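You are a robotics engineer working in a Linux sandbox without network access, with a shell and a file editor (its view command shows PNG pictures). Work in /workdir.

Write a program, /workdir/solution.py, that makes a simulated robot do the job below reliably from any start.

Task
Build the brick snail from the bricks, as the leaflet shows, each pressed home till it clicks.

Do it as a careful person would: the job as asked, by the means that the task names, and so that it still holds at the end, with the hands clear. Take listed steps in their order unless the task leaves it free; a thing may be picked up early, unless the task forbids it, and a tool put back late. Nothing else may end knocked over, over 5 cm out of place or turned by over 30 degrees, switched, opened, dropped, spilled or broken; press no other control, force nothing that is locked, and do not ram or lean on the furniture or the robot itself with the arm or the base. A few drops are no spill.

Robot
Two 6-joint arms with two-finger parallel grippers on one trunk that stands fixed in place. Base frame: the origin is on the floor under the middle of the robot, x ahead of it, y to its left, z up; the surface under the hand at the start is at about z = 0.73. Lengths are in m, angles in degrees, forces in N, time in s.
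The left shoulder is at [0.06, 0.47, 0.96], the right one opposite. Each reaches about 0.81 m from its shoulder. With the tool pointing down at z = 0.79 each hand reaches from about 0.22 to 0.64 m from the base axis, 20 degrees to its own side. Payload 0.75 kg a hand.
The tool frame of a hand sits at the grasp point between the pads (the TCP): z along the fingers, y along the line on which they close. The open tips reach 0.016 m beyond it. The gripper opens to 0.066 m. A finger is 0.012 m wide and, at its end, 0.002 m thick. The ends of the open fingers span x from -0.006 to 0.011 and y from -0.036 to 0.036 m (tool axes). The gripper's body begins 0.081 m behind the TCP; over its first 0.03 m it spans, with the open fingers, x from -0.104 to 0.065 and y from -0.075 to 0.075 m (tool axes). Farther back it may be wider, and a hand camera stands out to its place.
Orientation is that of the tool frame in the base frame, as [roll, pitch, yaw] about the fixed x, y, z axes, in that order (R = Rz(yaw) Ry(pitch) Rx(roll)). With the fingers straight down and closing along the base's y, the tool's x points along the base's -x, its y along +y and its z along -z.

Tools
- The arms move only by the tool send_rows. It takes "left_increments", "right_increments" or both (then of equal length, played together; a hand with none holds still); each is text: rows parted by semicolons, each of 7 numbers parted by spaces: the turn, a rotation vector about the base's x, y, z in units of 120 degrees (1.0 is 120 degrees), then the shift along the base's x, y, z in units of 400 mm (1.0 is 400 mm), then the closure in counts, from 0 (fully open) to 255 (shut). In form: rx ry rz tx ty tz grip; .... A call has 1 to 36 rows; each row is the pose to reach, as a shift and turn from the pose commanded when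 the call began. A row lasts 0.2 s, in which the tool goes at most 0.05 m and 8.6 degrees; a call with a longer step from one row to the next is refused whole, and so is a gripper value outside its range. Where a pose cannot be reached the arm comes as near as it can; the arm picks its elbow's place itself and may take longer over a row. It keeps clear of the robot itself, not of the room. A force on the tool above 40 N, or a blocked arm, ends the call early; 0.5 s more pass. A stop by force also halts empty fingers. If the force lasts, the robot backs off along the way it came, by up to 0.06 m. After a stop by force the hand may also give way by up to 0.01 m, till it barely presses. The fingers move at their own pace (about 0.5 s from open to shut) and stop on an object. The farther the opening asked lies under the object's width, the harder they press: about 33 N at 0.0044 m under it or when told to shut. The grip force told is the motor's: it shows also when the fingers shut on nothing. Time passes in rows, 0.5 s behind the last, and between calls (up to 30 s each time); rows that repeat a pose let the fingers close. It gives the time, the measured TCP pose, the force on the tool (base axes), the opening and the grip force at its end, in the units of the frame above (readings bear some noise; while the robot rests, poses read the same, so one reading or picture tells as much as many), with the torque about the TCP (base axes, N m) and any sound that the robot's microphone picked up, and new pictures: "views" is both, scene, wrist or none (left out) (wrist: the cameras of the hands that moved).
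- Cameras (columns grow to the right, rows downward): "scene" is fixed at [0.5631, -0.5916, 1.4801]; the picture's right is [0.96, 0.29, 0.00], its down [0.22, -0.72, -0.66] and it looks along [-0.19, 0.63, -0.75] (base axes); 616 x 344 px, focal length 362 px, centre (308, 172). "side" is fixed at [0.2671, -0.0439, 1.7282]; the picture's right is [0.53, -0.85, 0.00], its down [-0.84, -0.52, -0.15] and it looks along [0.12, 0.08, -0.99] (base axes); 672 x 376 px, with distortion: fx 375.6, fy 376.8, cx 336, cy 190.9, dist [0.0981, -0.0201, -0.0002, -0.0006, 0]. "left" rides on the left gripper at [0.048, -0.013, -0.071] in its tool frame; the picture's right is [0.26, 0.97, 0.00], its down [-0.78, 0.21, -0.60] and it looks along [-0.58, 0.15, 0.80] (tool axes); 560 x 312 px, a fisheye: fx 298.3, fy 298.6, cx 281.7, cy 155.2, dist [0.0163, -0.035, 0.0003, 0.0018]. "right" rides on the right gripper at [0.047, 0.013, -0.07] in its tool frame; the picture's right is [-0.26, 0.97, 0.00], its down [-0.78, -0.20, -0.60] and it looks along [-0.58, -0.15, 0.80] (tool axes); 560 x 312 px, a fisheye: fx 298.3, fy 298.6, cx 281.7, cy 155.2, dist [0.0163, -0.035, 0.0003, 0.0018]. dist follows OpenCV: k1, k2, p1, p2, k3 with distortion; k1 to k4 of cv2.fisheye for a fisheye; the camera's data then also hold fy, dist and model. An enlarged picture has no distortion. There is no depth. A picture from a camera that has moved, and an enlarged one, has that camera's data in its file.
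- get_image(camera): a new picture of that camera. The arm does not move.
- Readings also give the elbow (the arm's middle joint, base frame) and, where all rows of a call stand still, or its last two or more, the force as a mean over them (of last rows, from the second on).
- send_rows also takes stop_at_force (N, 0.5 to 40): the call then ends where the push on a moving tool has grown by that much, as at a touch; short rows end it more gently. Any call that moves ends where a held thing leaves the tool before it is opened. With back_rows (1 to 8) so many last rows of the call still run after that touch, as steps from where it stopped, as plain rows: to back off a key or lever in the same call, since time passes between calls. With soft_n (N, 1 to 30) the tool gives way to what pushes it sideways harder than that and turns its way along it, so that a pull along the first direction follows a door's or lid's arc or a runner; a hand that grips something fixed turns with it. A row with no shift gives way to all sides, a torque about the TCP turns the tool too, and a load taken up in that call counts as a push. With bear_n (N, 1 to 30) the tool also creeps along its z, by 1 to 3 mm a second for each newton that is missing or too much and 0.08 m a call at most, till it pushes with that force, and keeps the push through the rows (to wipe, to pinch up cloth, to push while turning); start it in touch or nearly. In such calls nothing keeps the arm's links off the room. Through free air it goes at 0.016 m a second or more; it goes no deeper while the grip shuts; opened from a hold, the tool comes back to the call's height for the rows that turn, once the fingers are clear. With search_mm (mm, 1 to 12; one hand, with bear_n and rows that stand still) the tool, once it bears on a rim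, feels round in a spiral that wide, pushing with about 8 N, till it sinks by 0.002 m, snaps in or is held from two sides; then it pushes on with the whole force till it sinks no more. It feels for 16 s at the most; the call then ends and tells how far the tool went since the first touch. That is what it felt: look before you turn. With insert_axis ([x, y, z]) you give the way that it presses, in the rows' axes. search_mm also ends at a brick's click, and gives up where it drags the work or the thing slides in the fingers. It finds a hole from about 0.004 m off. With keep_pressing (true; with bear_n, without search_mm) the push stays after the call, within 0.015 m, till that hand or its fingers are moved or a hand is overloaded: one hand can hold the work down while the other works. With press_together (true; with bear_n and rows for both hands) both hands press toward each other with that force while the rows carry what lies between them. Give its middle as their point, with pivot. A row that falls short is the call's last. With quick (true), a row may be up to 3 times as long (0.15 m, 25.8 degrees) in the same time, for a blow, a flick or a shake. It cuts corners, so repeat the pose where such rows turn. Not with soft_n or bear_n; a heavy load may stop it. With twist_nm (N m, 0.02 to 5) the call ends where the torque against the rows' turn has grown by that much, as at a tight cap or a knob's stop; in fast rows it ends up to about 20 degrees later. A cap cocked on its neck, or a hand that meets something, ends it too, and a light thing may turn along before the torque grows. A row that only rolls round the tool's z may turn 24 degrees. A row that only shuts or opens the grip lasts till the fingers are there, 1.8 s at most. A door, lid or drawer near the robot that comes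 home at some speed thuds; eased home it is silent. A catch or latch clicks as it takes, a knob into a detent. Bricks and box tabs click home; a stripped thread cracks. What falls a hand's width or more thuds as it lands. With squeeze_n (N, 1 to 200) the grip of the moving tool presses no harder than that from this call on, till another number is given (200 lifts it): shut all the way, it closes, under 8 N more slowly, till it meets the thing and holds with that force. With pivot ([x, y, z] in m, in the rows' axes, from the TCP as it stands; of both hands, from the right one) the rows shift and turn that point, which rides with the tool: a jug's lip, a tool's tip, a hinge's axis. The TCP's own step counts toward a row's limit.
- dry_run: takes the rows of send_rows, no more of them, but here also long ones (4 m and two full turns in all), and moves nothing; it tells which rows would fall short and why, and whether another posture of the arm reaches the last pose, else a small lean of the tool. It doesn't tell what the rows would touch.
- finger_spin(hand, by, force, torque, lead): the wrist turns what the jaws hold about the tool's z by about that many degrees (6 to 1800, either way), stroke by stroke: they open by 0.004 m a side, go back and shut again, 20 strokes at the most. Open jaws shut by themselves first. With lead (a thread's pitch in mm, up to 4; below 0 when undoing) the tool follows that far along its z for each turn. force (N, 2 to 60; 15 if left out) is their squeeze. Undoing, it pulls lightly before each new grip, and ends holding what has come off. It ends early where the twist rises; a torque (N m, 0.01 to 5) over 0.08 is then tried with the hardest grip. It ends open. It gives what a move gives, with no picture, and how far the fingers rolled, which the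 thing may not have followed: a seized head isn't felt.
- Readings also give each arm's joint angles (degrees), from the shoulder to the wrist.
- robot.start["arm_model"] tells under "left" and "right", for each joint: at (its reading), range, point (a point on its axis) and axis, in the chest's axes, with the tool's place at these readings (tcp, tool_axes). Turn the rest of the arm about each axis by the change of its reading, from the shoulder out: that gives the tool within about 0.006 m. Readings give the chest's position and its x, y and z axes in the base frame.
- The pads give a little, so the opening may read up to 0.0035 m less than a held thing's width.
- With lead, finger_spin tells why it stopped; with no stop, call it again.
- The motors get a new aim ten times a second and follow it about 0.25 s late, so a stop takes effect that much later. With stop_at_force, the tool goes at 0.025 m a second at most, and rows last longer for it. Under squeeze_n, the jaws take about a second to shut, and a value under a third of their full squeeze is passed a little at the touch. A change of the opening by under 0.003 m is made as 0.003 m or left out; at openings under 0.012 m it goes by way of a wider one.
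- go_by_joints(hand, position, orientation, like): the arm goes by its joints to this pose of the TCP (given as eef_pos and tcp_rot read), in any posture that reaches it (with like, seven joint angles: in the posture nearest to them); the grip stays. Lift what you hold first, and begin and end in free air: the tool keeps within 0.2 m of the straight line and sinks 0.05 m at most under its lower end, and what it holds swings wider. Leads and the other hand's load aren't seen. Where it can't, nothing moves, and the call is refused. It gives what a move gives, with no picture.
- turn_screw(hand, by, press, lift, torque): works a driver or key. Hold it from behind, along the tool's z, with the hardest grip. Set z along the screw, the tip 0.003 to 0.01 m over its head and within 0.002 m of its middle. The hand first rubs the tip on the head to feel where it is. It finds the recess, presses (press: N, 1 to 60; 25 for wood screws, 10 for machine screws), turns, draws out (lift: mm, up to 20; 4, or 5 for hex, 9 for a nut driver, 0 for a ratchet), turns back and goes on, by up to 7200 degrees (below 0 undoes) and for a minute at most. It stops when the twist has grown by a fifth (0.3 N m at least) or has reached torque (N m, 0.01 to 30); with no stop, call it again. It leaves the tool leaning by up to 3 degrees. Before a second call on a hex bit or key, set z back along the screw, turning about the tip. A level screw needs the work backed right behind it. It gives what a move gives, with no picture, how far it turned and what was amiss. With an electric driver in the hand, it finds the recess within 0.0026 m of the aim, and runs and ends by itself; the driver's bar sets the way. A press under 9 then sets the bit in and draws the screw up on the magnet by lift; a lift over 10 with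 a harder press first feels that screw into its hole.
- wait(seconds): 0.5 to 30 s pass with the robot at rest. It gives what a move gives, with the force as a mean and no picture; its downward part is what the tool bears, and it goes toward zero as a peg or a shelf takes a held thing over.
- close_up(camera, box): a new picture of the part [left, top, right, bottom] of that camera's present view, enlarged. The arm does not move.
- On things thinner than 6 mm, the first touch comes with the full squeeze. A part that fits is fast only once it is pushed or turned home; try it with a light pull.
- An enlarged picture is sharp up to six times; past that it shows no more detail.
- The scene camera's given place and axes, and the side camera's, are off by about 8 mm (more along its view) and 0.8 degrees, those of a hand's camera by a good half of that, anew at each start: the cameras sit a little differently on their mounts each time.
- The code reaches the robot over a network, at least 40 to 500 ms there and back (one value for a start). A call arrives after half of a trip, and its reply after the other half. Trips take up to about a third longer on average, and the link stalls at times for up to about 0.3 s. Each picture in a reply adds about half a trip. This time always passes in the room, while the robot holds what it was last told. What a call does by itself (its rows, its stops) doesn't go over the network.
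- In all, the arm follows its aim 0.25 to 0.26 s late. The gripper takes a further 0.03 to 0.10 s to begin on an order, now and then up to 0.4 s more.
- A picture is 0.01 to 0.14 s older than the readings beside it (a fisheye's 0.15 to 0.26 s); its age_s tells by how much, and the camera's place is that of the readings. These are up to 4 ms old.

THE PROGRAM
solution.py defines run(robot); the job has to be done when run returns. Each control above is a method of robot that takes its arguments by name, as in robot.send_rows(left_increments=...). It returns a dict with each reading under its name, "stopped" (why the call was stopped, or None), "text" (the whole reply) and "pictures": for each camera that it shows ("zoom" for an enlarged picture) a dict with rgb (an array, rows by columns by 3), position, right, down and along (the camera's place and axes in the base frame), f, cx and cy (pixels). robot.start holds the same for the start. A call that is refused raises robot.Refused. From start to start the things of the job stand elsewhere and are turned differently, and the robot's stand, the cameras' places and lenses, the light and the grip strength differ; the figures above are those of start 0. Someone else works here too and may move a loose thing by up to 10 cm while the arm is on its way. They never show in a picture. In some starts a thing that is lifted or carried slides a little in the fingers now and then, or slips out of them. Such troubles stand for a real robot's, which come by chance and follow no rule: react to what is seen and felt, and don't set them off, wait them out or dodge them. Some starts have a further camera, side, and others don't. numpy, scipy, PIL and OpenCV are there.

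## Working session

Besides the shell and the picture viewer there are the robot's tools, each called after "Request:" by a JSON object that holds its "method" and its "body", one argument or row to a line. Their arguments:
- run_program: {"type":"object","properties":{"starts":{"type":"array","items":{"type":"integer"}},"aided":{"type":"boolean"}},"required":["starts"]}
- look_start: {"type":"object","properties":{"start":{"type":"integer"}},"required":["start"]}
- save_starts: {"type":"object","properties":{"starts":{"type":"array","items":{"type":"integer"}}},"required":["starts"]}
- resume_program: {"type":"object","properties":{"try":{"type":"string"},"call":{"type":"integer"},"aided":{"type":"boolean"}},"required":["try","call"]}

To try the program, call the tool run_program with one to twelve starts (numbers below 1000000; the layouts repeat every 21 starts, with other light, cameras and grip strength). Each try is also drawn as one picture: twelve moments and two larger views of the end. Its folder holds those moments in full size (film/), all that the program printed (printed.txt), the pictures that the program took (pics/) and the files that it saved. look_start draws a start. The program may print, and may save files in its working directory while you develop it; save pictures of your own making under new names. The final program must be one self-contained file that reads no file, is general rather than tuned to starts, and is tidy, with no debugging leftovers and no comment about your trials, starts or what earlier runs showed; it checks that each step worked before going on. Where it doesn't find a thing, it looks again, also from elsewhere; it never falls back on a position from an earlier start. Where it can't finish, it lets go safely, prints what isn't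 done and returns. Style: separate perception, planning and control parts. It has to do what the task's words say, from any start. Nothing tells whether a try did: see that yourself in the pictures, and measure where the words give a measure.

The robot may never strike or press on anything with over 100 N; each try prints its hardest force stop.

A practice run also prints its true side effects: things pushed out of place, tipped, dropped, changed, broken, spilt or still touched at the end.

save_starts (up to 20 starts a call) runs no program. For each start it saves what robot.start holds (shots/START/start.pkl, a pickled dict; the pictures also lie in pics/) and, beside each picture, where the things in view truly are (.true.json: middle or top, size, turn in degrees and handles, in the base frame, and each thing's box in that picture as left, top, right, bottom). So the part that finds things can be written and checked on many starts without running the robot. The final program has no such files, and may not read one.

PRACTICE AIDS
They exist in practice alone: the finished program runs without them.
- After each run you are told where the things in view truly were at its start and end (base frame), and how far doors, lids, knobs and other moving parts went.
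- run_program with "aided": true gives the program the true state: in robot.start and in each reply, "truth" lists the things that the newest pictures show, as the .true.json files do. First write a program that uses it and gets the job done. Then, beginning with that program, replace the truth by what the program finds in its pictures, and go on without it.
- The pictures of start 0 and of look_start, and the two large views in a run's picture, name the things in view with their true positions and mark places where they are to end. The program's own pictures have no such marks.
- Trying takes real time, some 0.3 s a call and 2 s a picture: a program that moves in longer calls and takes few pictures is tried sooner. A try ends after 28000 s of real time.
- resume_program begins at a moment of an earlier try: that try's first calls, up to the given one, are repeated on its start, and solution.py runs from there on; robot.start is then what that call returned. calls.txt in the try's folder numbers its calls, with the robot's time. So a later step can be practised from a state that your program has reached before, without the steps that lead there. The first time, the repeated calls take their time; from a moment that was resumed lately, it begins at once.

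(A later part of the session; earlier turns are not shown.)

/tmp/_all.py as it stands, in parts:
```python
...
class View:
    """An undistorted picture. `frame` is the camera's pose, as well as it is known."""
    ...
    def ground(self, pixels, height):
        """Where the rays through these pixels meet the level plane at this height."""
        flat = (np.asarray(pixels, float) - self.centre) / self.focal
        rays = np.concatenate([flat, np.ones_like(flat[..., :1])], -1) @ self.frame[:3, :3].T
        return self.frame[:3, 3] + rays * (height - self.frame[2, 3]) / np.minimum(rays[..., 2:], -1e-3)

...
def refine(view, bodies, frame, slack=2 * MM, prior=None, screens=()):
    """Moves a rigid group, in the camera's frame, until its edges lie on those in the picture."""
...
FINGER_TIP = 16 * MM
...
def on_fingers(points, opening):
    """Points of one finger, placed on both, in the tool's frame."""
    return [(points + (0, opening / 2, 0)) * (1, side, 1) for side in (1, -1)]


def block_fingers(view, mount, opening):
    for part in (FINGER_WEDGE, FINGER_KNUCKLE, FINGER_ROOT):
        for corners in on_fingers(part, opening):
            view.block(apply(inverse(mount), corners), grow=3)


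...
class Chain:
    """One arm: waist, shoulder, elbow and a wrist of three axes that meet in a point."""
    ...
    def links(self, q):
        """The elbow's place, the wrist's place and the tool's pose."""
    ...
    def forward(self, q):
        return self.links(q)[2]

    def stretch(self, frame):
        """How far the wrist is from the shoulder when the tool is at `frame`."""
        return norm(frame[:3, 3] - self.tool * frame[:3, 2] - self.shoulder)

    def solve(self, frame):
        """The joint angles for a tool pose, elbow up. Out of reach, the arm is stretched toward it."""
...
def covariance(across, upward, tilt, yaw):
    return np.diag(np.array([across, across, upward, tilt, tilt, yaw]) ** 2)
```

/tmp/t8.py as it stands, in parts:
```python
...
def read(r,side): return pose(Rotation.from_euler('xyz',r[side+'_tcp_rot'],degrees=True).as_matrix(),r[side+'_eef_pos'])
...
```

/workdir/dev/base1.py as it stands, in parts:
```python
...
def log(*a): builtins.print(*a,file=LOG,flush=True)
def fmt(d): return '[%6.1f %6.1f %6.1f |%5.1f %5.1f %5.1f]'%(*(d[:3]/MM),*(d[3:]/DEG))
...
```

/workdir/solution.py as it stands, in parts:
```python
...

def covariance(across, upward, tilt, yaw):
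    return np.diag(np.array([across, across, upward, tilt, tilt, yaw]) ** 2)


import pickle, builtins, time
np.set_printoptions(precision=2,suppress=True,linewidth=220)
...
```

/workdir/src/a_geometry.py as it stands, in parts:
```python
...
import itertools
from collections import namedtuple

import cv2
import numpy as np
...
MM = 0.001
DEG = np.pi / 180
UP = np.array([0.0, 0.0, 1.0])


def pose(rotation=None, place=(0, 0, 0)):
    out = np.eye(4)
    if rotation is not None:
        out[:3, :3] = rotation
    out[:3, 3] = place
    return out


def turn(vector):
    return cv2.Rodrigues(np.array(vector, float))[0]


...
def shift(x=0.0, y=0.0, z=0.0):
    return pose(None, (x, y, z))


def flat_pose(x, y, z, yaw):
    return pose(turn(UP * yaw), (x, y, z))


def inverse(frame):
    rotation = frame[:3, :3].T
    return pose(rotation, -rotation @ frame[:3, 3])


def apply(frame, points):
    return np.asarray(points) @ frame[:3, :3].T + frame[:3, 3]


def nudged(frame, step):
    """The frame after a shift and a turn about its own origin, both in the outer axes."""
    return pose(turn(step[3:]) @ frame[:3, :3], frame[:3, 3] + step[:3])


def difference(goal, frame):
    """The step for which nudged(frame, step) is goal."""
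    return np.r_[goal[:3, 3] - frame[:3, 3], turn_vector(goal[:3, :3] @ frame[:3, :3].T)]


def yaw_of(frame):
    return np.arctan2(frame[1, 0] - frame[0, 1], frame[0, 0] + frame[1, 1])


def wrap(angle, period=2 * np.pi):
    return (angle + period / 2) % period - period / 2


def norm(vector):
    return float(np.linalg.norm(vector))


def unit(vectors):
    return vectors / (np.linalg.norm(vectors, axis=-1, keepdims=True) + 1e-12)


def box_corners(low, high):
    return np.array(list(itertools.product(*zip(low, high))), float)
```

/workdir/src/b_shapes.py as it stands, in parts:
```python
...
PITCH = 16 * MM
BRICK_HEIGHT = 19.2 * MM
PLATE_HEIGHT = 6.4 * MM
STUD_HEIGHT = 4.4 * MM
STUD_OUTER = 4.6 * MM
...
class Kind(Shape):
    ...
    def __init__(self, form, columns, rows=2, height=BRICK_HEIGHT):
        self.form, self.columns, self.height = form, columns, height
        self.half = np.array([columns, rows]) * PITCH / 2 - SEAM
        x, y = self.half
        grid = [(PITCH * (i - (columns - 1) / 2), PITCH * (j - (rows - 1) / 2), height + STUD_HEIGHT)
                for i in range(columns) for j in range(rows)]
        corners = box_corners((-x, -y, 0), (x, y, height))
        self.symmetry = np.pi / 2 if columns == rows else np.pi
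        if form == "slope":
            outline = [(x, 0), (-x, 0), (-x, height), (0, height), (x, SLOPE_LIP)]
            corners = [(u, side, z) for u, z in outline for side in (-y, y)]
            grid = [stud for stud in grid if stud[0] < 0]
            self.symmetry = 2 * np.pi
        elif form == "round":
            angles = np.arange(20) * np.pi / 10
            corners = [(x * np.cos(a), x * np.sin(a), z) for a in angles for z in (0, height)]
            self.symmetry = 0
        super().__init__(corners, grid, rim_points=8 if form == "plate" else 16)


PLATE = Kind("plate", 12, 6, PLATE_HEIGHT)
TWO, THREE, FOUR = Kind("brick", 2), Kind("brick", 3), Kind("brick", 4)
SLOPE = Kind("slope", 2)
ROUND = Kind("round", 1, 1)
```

```bash
cd /workdir; python3 - <<'E'
s=open('src/a_geometry.py').read()
s=s.replace('''UP = np.array([0.0, 0.0, 1.0])
''','''UP = np.array([0.0, 0.0, 1.0])
TABLE = 0.73
''')
s=s.replace('''def inverse(frame):''','''def levelled(frame, z=TABLE):
    return flat_pose(frame[0, 3], frame[1, 3], z, yaw_of(frame))


def raised(frame, by):
    return shift(z=by) @ frame


def inverse(frame):''')
s=s.replace('''def wrap(angle''','''def tilt_of(frame):
    return np.arccos(np.clip(frame[2, 2], -1, 1))


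def apart(a, b):
    """The level distance between two poses."""
    return norm(a[:2, 3] - b[:2, 3])


def wrap(angle''')
s=s.replace('''def box_corners''','''def covariance(across, upward, tilt, yaw):
    return np.diag(np.array([across, across, upward, tilt, tilt, yaw]) ** 2)


def box_corners''')
s=s.replace('from collections import namedtuple\n','from collections import namedtuple\nfrom dataclasses import dataclass\n')
open('src/a_geometry.py','w').write(s)
s=open('src/b_shapes.py').read()
s=s.replace('''        super().__init__(corners, grid, rim_points=8 if form == "plate" else 16)
''','''        super().__init__(corners, grid, rim_points=8 if form == "plate" else 16)
        self.alone = [(self, np.eye(4))]

    def twins(self, steps=12):
        """The turns that leave the part looking the same."""
        return [flat_pose(0, 0, 0, yaw) for yaw in np.arange(0, 2 * np.pi - 1e-6, self.symmetry or 2 * np.pi / steps)]
''')
s+='''

@dataclass(eq=False)
class Piece:
    colour: str
    kind: Kind
    pose: np.ndarray

    def matches(self, other):
        return self.colour == other.colour and self.kind is other.kind

    def __str__(self):
        size = "" if self.kind is ROUND else f"2x{self.kind.columns} "
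        return f"{self.colour} {size}{self.kind.form}"


def seat(colour, kind, layer, column, row=2.5, yaw=0.0):
    """A brick's place in the plate's frame; `column` is the first one that it covers."""
    x, y = (column + (kind.columns - 1) / 2 - 5.5) * PITCH, (row - 2.5) * PITCH
    return Piece(colour, kind, flat_pose(x, y, PLATE_HEIGHT + layer * BRICK_HEIGHT, yaw))


# The leaflet's steps 2 to 7, one to a line. Step 1 is the bare plate.
LEAFLET = [
    seat("yellow", FOUR, 0, 7), seat("yellow", FOUR, 0, 3), seat("yellow", SLOPE, 0, 1, yaw=np.pi),
    seat("red", THREE, 1, 2), seat("white", THREE, 1, 5), seat("yellow", TWO, 1, 9),
    seat("blue", FOUR, 2, 4), seat("white", TWO, 2, 2),
    seat("red", SLOPE, 3, 2, yaw=np.pi), seat("white", TWO, 3, 4), seat("red", SLOPE, 3, 6),
    seat("yellow", THREE, 2, 9),
    seat("black", ROUND, 3, 11, row=2), seat("black", ROUND, 3, 11, row=3),
]
'''
open('src/b_shapes.py','w').write(s)
E
cat > src/g_plans.py <<'E'


# ======================================================================================
# Planning: grasps, free spots and the plate's place.
# ======================================================================================

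DOWN = pose(turn((0, np.pi, 0)))
GRIP_DEPTH = 11.5 * MM
STUD_SPAN = PITCH + 2 * STUD_OUTER
FULL_OPENING = 66 * MM
PICK_REACH, SEAT_REACH = 0.59, 0.56
AMPLE, SCANT = 7 * MM, 1.5 * MM

Column = namedtuple("Column", "pose half top")
Grasp = namedtuple("Grasp", "cost tool opening")


def column_of(kind, frame):
    """The upright box that a part takes up."""
    corners = apply(frame, np.r_[kind.corners, kind.studs])
    across = unit(max(frame[:2, :3].T, key=norm))
    footprint = flat_pose(0, 0, 0, np.arctan2(across[1], across[0]))
    inside = apply(inverse(footprint), corners)
    low, high = inside.min(0), inside.max(0)
    return Column(footprint @ shift(*(low + high)[:2] / 2), (high - low)[:2] / 2, high[2])


def level_gaps(points, column):
    outside = np.abs(apply(inverse(column.pose), points)[..., :2]) - column.half
    return np.linalg.norm(np.maximum(outside, 0), axis=-1) + np.minimum(outside.max(-1), 0)


def clearance(points, columns):
    """How near the points come to the columns. Height above a column counts as room."""
    return min([np.maximum(level_gaps(points, c), 2 * (points[..., 2] - c.top)).min() for c in columns], default=1.0)


def hand_points(opening):
    """Points on the fingers, the camera and the front of the gripper's body, in the tool's frame."""
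    finger = [(share * (6 + 0.34 * min(h, 56)), side * (2.5 + 0.43 * min(h, 56)), 16 - h)
              for h in (0, 4, 8, 12, 18, 26, 36, 46, 56, 66, 76) for share in (-1, -0.5, 0, 0.5, 1) for side in (0, 1)]
    body = [(x, y, -81) for x in (-65, -32, 0, 32, 65) for y in (-75, -50, -25, 0, 25, 50, 75)]
    body += [(x, y, -81) for x in (-104, -85) for y in (-20, 20)] + [(x, y, -62) for x in (40, 60) for y in (-25, 0, 25)]
    return np.concatenate([*on_fingers(MM * np.array(finger), opening), MM * np.array(body)])


class Layout:
    """What is known of the things on the table."""

    def __init__(self, ground, plate):
        self.ground, self.plate = ground, plate
        self.loose, self.built = [], []

    def model(self):
        return PLATE.alone + [(brick.kind, brick.pose) for brick in self.built]

    def missing(self):
        return [place for place in LEAFLET if place not in self.built]

    def columns(self, but=(), near=None, within=0.2):
        parts = [(piece.kind, piece.pose) for piece in self.loose + [self.plate] if piece not in but]
        parts += [(brick.kind, self.plate.pose @ brick.pose) for brick in self.built]
        return [column_of(kind, at) for kind, at in parts if near is None or apart(at, near) < within + kind.half[0]]


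def within_reach(chain, tool, reach=PICK_REACH):
    q = chain.solve(tool)
    return chain.stretch(tool) < reach and ((q > chain.limits[:, 0] + 8 * DEG) & (q < chain.limits[:, 1] - 8 * DEG)).all()


def holds(kind, for_building):
    """Ways to take an upright part: (cost, the tool's pose in the part's frame, width between the pads)."""
    if kind is PLATE:
        places = [(i * PITCH, j * PITCH) for i in range(-5, 6) for j in (-2, 0, 2)]
        for (x, y), quarter, lean in itertools.product(places, range(4), (0, -15, 15, -25, 25)):
            tips = flat_pose(x, y, PLATE_HEIGHT + 1 * MM, quarter * np.pi / 2) @ pose(turn((0, lean * DEG, 0)))
            yield 8 * np.hypot(x, y) + abs(lean) / 15, tips @ shift(z=FINGER_TIP) @ DOWN, STUD_SPAN
        return
    crosswise = kind is TWO or (kind is THREE and not for_building)
    yaws = range(0, 360, 15 if kind is ROUND else 90 if crosswise else 180)
    leans = [(0, 0)] if for_building else itertools.product(range(-40, 41, 5), (0, -10, 10, -20, 20))
    for yaw, (lean, sideways) in itertools.product(yaws, leans):
        length, width = kind.half if yaw % 180 == 0 else kind.half[::-1]
        spare = max(length - 16 * MM, 0) * (0.4 if for_building else 1)
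        for along in {0, -spare, spare}:
            depth = GRIP_DEPTH if for_building else 10 * MM if sideways else 8 * MM + abs(lean) * 0.08 * MM
            tips = shift(-3 * MM if kind is SLOPE else 0) @ flat_pose(0, 0, depth, yaw * DEG) @ shift(along)
            tool = tips @ pose(turn((0, lean * DEG, 0)) @ turn((sideways * DEG, 0, 0))) @ shift(z=FINGER_TIP) @ DOWN
            cost = (lean / 25) ** 2 + abs(sideways) / 4 + 40 * abs(along)
            yield cost, tool, 2 * width + abs(sideways) * 0.2 * MM


def rate_hold(chain, layout, tool, width, columns, margins=(8 * MM, 5 * MM, 3 * MM)):
    """The cost of bringing the open hand to this pose, and the best opening for it."""
    outward = unit((tool[:3, 3] - chain.shoulder)[:2])
    if tool[:2, 2] @ outward < -0.1 or not within_reach(chain, tool):
        return np.inf, 0.0
    safety, opening = -1.0, 0.0
    for margin in margins:
        trial = min(width + 2 * margin, FULL_OPENING)
        room = min(clearance(apply(tool, hand_points(trial)), columns), (trial - width) / 2)
        safety, opening = max((safety, opening), (room, trial))
        if room >= margin - 1e-6:
            break
    if safety < SCANT:
        return np.inf, 0.0
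    squeeze = max(AMPLE - safety, 0) / (3 * MM)
    brush = max(AMPLE - clearance(apply(tool, hand_points(opening)), layout.ground.tall), 0) / (6 * MM)
    strain = max(chain.stretch(tool) - 0.55, 0) / 0.04
    return squeeze ** 2 + brush ** 2 + strain ** 2 + abs(chain.solve(tool)[5]) / 8, opening


def grasps(chain, layout, piece, for_building=False):
    """All ways in which this arm can take a piece, the best first."""
    columns = layout.columns([piece], piece.pose)
    margins = (2.4 * MM,) if piece.kind is PLATE else (8 * MM, 5 * MM, 3 * MM)
    found = []
    for cost, hold, width in sorted(holds(piece.kind, for_building), key=lambda option: option[0]):
        if found and cost > found[0].cost + 2 and piece.kind is not PLATE:
            break
        extra, opening = rate_hold(chain, layout, piece.pose @ hold, width, columns, margins)
        if extra < np.inf:
            found = sorted(found + [Grasp(cost + extra, hold, opening)], key=lambda grasp: grasp.cost)
    return found


def seatings(chain, layout, place, hold):
    """The poses, in the plate's frame, in which a brick so held can be set on its place, the best first."""
    found = []
    for twin in place.kind.twins(24):
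        target = place.pose @ twin
        closing = (target @ hold)[:3, 1]
        across_the_wall = abs(closing[0 if place.kind is ROUND else 1]) > 0.99
        tool = layout.plate.pose @ target @ hold
        if across_the_wall and within_reach(chain, tool):
            found.append((abs(chain.solve(tool)[5]), target))
    return [target for _, target in sorted(found, key=lambda option: option[0])]


def building_grasp(chain, layout, piece, place):
    """The best grasp with which the piece can go straight to its place, if there is a good one."""
    options = grasps(chain, layout, piece, for_building=True)
    return next((grasp for grasp in options if seatings(chain, layout, place, grasp.tool)), None)


def free_spots(builder, layout, piece, keep_off=()):
    """Spots where the building arm can take a brick up again, the best first, with their costs."""
    spots = layout.ground.spots(30 * MM + piece.kind.half[0])
    span = np.linalg.norm(spots[:, :2] - builder.shoulder[:2], axis=1)
    room = np.min([level_gaps(spots, column) for column in layout.columns([piece]) + list(keep_off)], axis=0)
    room -= norm(piece.kind.half)
    beside_tall = np.min([level_gaps(spots, column) for column in layout.ground.tall] + [np.ones(len(spots))], axis=0)
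    costs = (np.maximum(30 * MM - room, 0) / (10 * MM)) ** 2 + (np.maximum(span - 0.53, 0) / 0.03) ** 2
    costs += 4 * np.linalg.norm(spots[:, :2] - piece.pose[:2, 3], axis=1)
    good = np.flatnonzero((room > 8 * MM) & (span < PICK_REACH - 0.02) & (span > 0.25) & (beside_tall > 60 * MM))
    return [(costs[k], spots[k]) for k in good[np.argsort(costs[good])]]


def best_put_down(chain, builder, layout, piece, hold, opening, keep_off=()):
    """Where this arm best sets down a brick that it holds so: (cost, the brick's pose or None)."""
    best = np.inf, None
    for cost, spot in free_spots(builder, layout, piece, keep_off):
        if cost > best[0]:
            break
        if norm((spot - chain.shoulder)[:2]) > PICK_REACH + chain.tool * norm(hold[:2, 2]) + 0.02:
            continue
        columns = layout.columns([piece], shift(*spot))
        for yaw in range(0, 360, 20):
            target = flat_pose(*spot, yaw * DEG)
            extra, _ = rate_hold(chain, layout, target @ hold, opening - 10 * MM, columns, (5 * MM,))
            if cost + extra < best[0]:
                again = holds(piece.kind, for_building=True)
                extra += min(c + rate_hold(builder, layout, target @ h, w, columns)[0] for c, h, w in again)
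                best = min(best, (cost + extra, target), key=lambda option: option[0])
    return best


def plan_relay(chains, builder, layout, piece, keep_off=()):
    """The arm and the grasp with which a brick is best moved to a free spot, or None."""
    best = np.inf, None
    for chain in chains:
        tried = set()
        for grasp in grasps(chain, layout, piece):
            lean = round(norm(grasp.tool[:2, 2]), 1)
            if grasp.cost < best[0] and lean not in tried:
                tried.add(lean)
                cost, _ = best_put_down(chain, builder, layout, piece, grasp.tool, grasp.opening, keep_off)
                best = min(best, (grasp.cost + cost, (chain, grasp)), key=lambda option: option[0])
    return best[1]


def farthest_seat(chain, plate, places):
    """The longest stretch that the arm needs for these places, with the plate at this pose."""
    return max(chain.stretch(plate @ place.pose @ shift(z=GRIP_DEPTH + FINGER_TIP + 10 * MM) @ DOWN) for place in places)


def sweep(start, goal):
    """Columns over the ground that the plate covers on its way."""
    step = difference(goal, start)
    return [Column(nudged(start, share * step), PLATE.half, TABLE + PLATE_HEIGHT) for share in np.linspace(0, 1, 6)]


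def in_the_way(layout, goal):
    path = sweep(layout.plate.pose, goal)
    outlines = [apply(piece.pose, piece.kind.corners) for piece in layout.loose]
    return [piece for piece, corners in zip(layout.loose, outlines)
            if min(level_gaps(corners, column).min() for column in path) < 12 * MM]


def plan_site(chains, layout):
    """The arm that builds, and the plate's pose now and for building; a bare plate has no front or back."""
    options = []
    ticks = np.arange(-14, 15) * 15 * MM
    outline = box_corners((*-PLATE.half, 0), (*PLATE.half, 0))
    for chain, twin in itertools.product(chains, [np.eye(4)] if layout.built else PLATE.twins()):
        start = layout.plate.pose @ twin
        out_of_reach = sum(apart(piece.pose, shift(*chain.shoulder)) > PICK_REACH - 0.02 for piece in layout.loose)
        if farthest_seat(chain, start, layout.missing()) < SEAT_REACH:
            options.append((0.3 * out_of_reach, chain, start, start))
        for yaw in np.arange(-60, 61, 15) * DEG:
            turned = nudged(start, np.r_[0, 0, 0, UP * yaw])
            wrists = np.array([(turned @ place.pose)[:3, 3] for place in layout.missing()])
            wrists += UP * (GRIP_DEPTH + FINGER_TIP + 10 * MM + chain.tool) - chain.shoulder
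            moves = np.array(list(itertools.product(ticks, ticks, [0])))
            spans = np.linalg.norm(wrists + moves[:, None], axis=2).max(1)
            on_table = layout.ground.room(apply(turned, outline) + moves[:, None]).min(1) > 15 * MM
            for move in moves[on_table & (spans < SEAT_REACH - 0.012) & (spans > SEAT_REACH - 0.06)]:
                options.append((0.3 * out_of_reach + 1 + 12 * norm(move) + abs(yaw), chain, start, shift(*move) @ turned))
    best = np.inf, None
    for cost, chain, start, goal in sorted(options, key=lambda option: option[0]):
        if cost > best[0]:
            break
        if goal is not start:
            cost += len(in_the_way(layout, goal @ inverse(start) @ layout.plate.pose))
            if clearance(apply(goal, outline), layout.ground.tall) < 30 * MM:
                continue
        best = min(best, (cost, (chain, start, goal)), key=lambda option: option[0])
    return best[1]


def passing_height(layout, start, goal, points, but=()):
    """The height at which the TCP takes these points of the hand and its load clear over all on the way."""
    relative = np.concatenate([points @ frame[:3, :3].T for frame in (start, goal)])
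    radius = np.linalg.norm(relative[:, :2], axis=1)
    path = np.linspace(start[:3, 3], goal[:3, 3], 40)
    height = TABLE + BRICK_HEIGHT + STUD_HEIGHT - relative[:, 2].min()
    for column in layout.columns(but) + layout.ground.tall:
        near = radius > level_gaps(path, column).min() - 20 * MM
        if near.any():
            height = max(height, column.top - relative[near, 2].min())
    return height + 14 * MM
E
cat > src/h_arm.py <<'E'


# ======================================================================================
# Control: one arm, its gripper and its camera.
# ======================================================================================

PLAY = np.array([0.11, 0.8, 0.25, 0.19, 0.1, 0.1]) * DEG
STIFFNESS = np.array([43.0, 265.0, 190.0, 10.0, 37.0, 10.4])
BIAS_SPREAD = np.array([1.5, 1.5, 1.5, 2.5, 2.5, 2.5]) * DEG
HAND_VIEW = [80, 0, 480, 222]


class Setback(Exception):
    """A step did not work out, and the table has to be looked over again."""


class Arm:
    """`tool` is where the hand truly is, as far as known: the reading, corrected by `bias`.

    `aim` is what the soft joints were last told. Each trails its aim by its sag and its play.
    """

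    def __init__(self, robot, side):
        self.robot, self.side = robot, side
        start = robot.start
        chest = pose(np.array(start["chest axes"]).T, start["chest position"])
        self.chain = Chain(start["arm_model"][side], chest)
        self.bias, self.doubt = np.zeros(6), np.diag(BIAS_SPREAD ** 2)
        self.closure, self.clicked = 0, False
        self._note(start)
        self.aim = self.joints + self._sag(self.joints)
        self.looked_from = self.joints
        self.mount = inverse(self.chain.forward(self.joints)) @ View(start["pictures"][side]).frame

    def _note(self, reply):
        self.reply = reply #D
        axes = Rotation.from_euler("xyz", reply[self.side + "_tcp_rot"], degrees=True).as_matrix()
        self.joints = self.chain.solve(pose(axes, reply[self.side + "_eef_pos"]))
        self.opening = reply[self.side + "_gripper_width"]
        self.squeeze = reply[self.side + "_grip_force"]

    def _listen(self, reply):
        lines = reply.get("text", "").splitlines()
        self.clicked |= any(line.startswith("heard") and "click" in line for line in lines)
        [log('      SOUND', line) for line in lines if line.startswith("heard")] #D
        return reply

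    def _sag(self, q):
        reach = norm((self.chain.links(q)[1] - self.chain.shoulder)[:2])
        return np.array([0, -2.4 * reach, -0.3, 0, 0, 0]) * DEG

    @property
    def tool(self):
        return self.chain.forward(self.joints + self.bias)

    def _joints_for(self, frame):
        return self.chain.solve(frame) - self.bias

    def _send(self, aims):
        """Plays joint aims as rows. Returns why the call was stopped, if it was."""
        for first in range(0, len(aims), 36):
            origin = self.chain.forward(self.aim)
            steps = [difference(self.chain.forward(q), origin) for q in aims[first:first + 36]]
            rows = [" ".join(f"{v:.6f}" for v in np.r_[s[3:] / (120 * DEG), s[:3] / 0.4]) for s in steps]
            text = ";".join(f"{row} {self.closure}" for row in rows)
            reply = self._listen(self.robot.send_rows(**{self.side + "_increments": text}, views="none"))
            self._note(reply)
            self.aim = aims[first:first + 36][-1]
            if reply["stopped"]:
                log('      STOPPED', reply["stopped"]) #D
                self._resync()
                return reply["stopped"]
        return None

    def _resync(self):
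        """In free air each joint rests within its play of its aim."""
        rest = self.joints + self._sag(self.joints)
        self.aim = rest + np.clip(self.aim - rest, -PLAY, PLAY)

    def _line(self, start, end, pace):
        """Joint aims that take the TCP along a straight line, easing in and out."""
        a, b = self.chain.forward(start), self.chain.forward(end)
        effort = max(norm(b[:3, 3] - a[:3, 3]) / 0.045, np.abs(end - start).max() / (12 * DEG), 1e-6)
        count = int(np.ceil(1.3 * effort / pace))
        while True:
            shares = np.arange(count + 1) / count
            shares = 0.5 * (shares + 0.5 - 0.5 * np.cos(np.pi * shares))
            frames = [pose(self.chain.forward(start + s * (end - start))[:3, :3], a[:3, 3] + s * (b - a)[:3, 3])
                      for s in shares]
            aims = [self.chain.solve(frame) for frame in frames]
            frames = [self.chain.forward(q) for q in aims]
            steps = np.array([difference(*pair) for pair in zip(frames[1:], frames)])
            if max(map(norm, steps[:, :3])) < 0.048 and max(map(norm, steps[:, 3:])) < 8.3 * DEG:
                return aims[1:]
            count += 1 + count // 6

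    def go(self, *goals, pace=1.0, into_touch=False):
        """Moves the tool through these poses, leading each joint by its sag and its play."""
        aims, last, at, before = [], self.aim, self.joints, self.tool
        for goal in goals:
            q = self._joints_for(goal)
            lag = np.clip(last - at - self._sag(at), -PLAY, PLAY)
            lead = np.where(np.abs(q - at) > 0.04 * DEG, PLAY * np.sign(q - at), lag)
            taut = at + self._sag(at) + lead
            aims += self._line(last, taut, 1.0) + self._line(taut, q + self._sag(q) + lead, pace)
            last, at, moved = aims[-1], q, np.abs(q - at) > PLAY
        stopped = self._send(aims)
        if stopped:
            raise Setback(f"the {self.side} arm was stopped: {stopped}")
        log('      go', fmt(difference(self.tool, goals[-1])), 't %.0f' % self.reply['time'], 'w', self.opening, 'touch' * into_touch) #D
        if not into_touch:
            trust = min(0.2 + norm(difference(self.tool, before)[:3]) / 0.1, 0.8)
            self.aim = self.aim + moved * trust * np.clip(self.joints - at, -2 * PLAY, 2 * PLAY)
            self._resync()

    def miss(self, goal):
        return norm(difference(goal, self.tool)[:3])

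    def run_up(self, frame, away):
        """A pose a little above `frame` and toward `away`, from which every joint has to move to reach it."""
        q = self.chain.solve(frame)
        outward = unit((frame[:3, 3] - self.chain.shoulder) * (1, 1, 0))
        back = self.chain.solve(shift(*np.copysign(3 * MM, outward @ away) * outward + 7 * MM * UP) @ frame)
        sides = np.where(away @ self.chain.jacobian(q)[:3] < 0, -1, 1)
        return self.chain.forward(back + np.array([0.3 * sides[0], 0, 0, 0.45 * sides[3], 0, 0.5]) * DEG)

    def swoop(self, over, goal, trim):
        """Goes from a run-up to `over` and straight down to `goal`. Returns how far each joint fell short."""
        middle, end = self._joints_for(over), self._joints_for(goal)
        lead = PLAY * np.sign(middle - self.joints)
        lead[[1, 4]] = (PLAY * np.sign(end - middle))[[1, 4]]
        path = np.r_[np.linspace(self.joints, middle, 4), np.linspace(middle, end, 4)[1:]]
        if self._send(list(path + self._sag(end) + lead + trim)):
            raise Setback("the arm was stopped on its way down")
        return (end - self.joints) * (1, 0, 1, 1, 1, 1)

    def push(self, force):
        """Leans on what the tool touches, straight down, by loading each joint's spring in proportion."""
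        torque = self.chain.jacobian(self.joints + self.bias)[2] * -force
        goal = self.joints + self._sag(self.joints) + torque / STIFFNESS + PLAY * np.clip(torque / 0.5, -1, 1)
        count = 2 + int(np.abs(goal - self.aim).max() / (0.6 * DEG))
        self._send(list(np.linspace(self.aim, goal, count)[1:]) + [goal])
        log('      push', force, self.reply[self.side + '_ft_force'], 'z %.1f' % (self.tool[2, 3] / MM), 'w', self.opening) #D

    def grip(self, opening):
        self.closure = int(np.clip(round(255 * (1 - opening / FULL_OPENING)), 0, 255))
        self._send([self.aim] * 2)

    def look(self):
        view = View(self._listen(self.robot.close_up(camera=self.side, box=HAND_VIEW))["pictures"]["zoom"])
        view.frame = self.tool @ self.mount
        block_fingers(view, self.mount, self.opening)
        moved = min(norm(self.joints - self.looked_from), 1)
        self.doubt = self.doubt + np.eye(6) * ((0.03 * DEG) ** 2 + (0.6 * DEG) ** 2 * moved)
        self.looked_from = self.joints
        return view

    def _sensitivity(self, place):
        """How a thing that is seen at this place moves with the bias of each joint."""
        jacobian = self.chain.jacobian(self.joints + self.bias)
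        jacobian[:3] += np.cross(jacobian[3:].T, place - self.tool[:3, 3]).T
        return jacobian

    def measure(self, view, bodies, guess, unsure, slack, screens=()):
        """Fits a group that is near `guess`, with the covariance `unsure`, both in the base frame."""
        jacobian = self._sensitivity(guess[:3, 3])
        axes = np.kron(np.eye(2), view.frame[:3, :3])
        stiffness = axes.T @ np.linalg.inv(jacobian @ self.doubt @ jacobian.T + unsure) @ axes
        seen = inverse(view.frame) @ guess
        return refine(view, bodies, seen, slack, (seen, stiffness), screens)

    def learn(self, view, fit, known, unsure):
        """Corrects the bias by a fit of something whose pose is `known` with the covariance `unsure`."""
        seen = view.frame @ fit.pose
        jacobian = self._sensitivity(seen[:3, 3])
        axes = np.kron(np.eye(2), view.frame[:3, :3])
        blur = axes @ np.linalg.inv(fit.information + np.eye(6)) @ axes.T
        blur += covariance(0.2 * MM, 0.2 * MM, 0.1 * DEG, 0.1 * DEG)
        gain = self.doubt @ jacobian.T @ np.linalg.inv(jacobian @ self.doubt @ jacobian.T + unsure + blur)
        self.bias = self.bias + gain @ difference(known, seen)
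        self.doubt = self.doubt - gain @ jacobian @ self.doubt
        view.frame = self.tool @ self.mount
E
```

```text
(no output)
```

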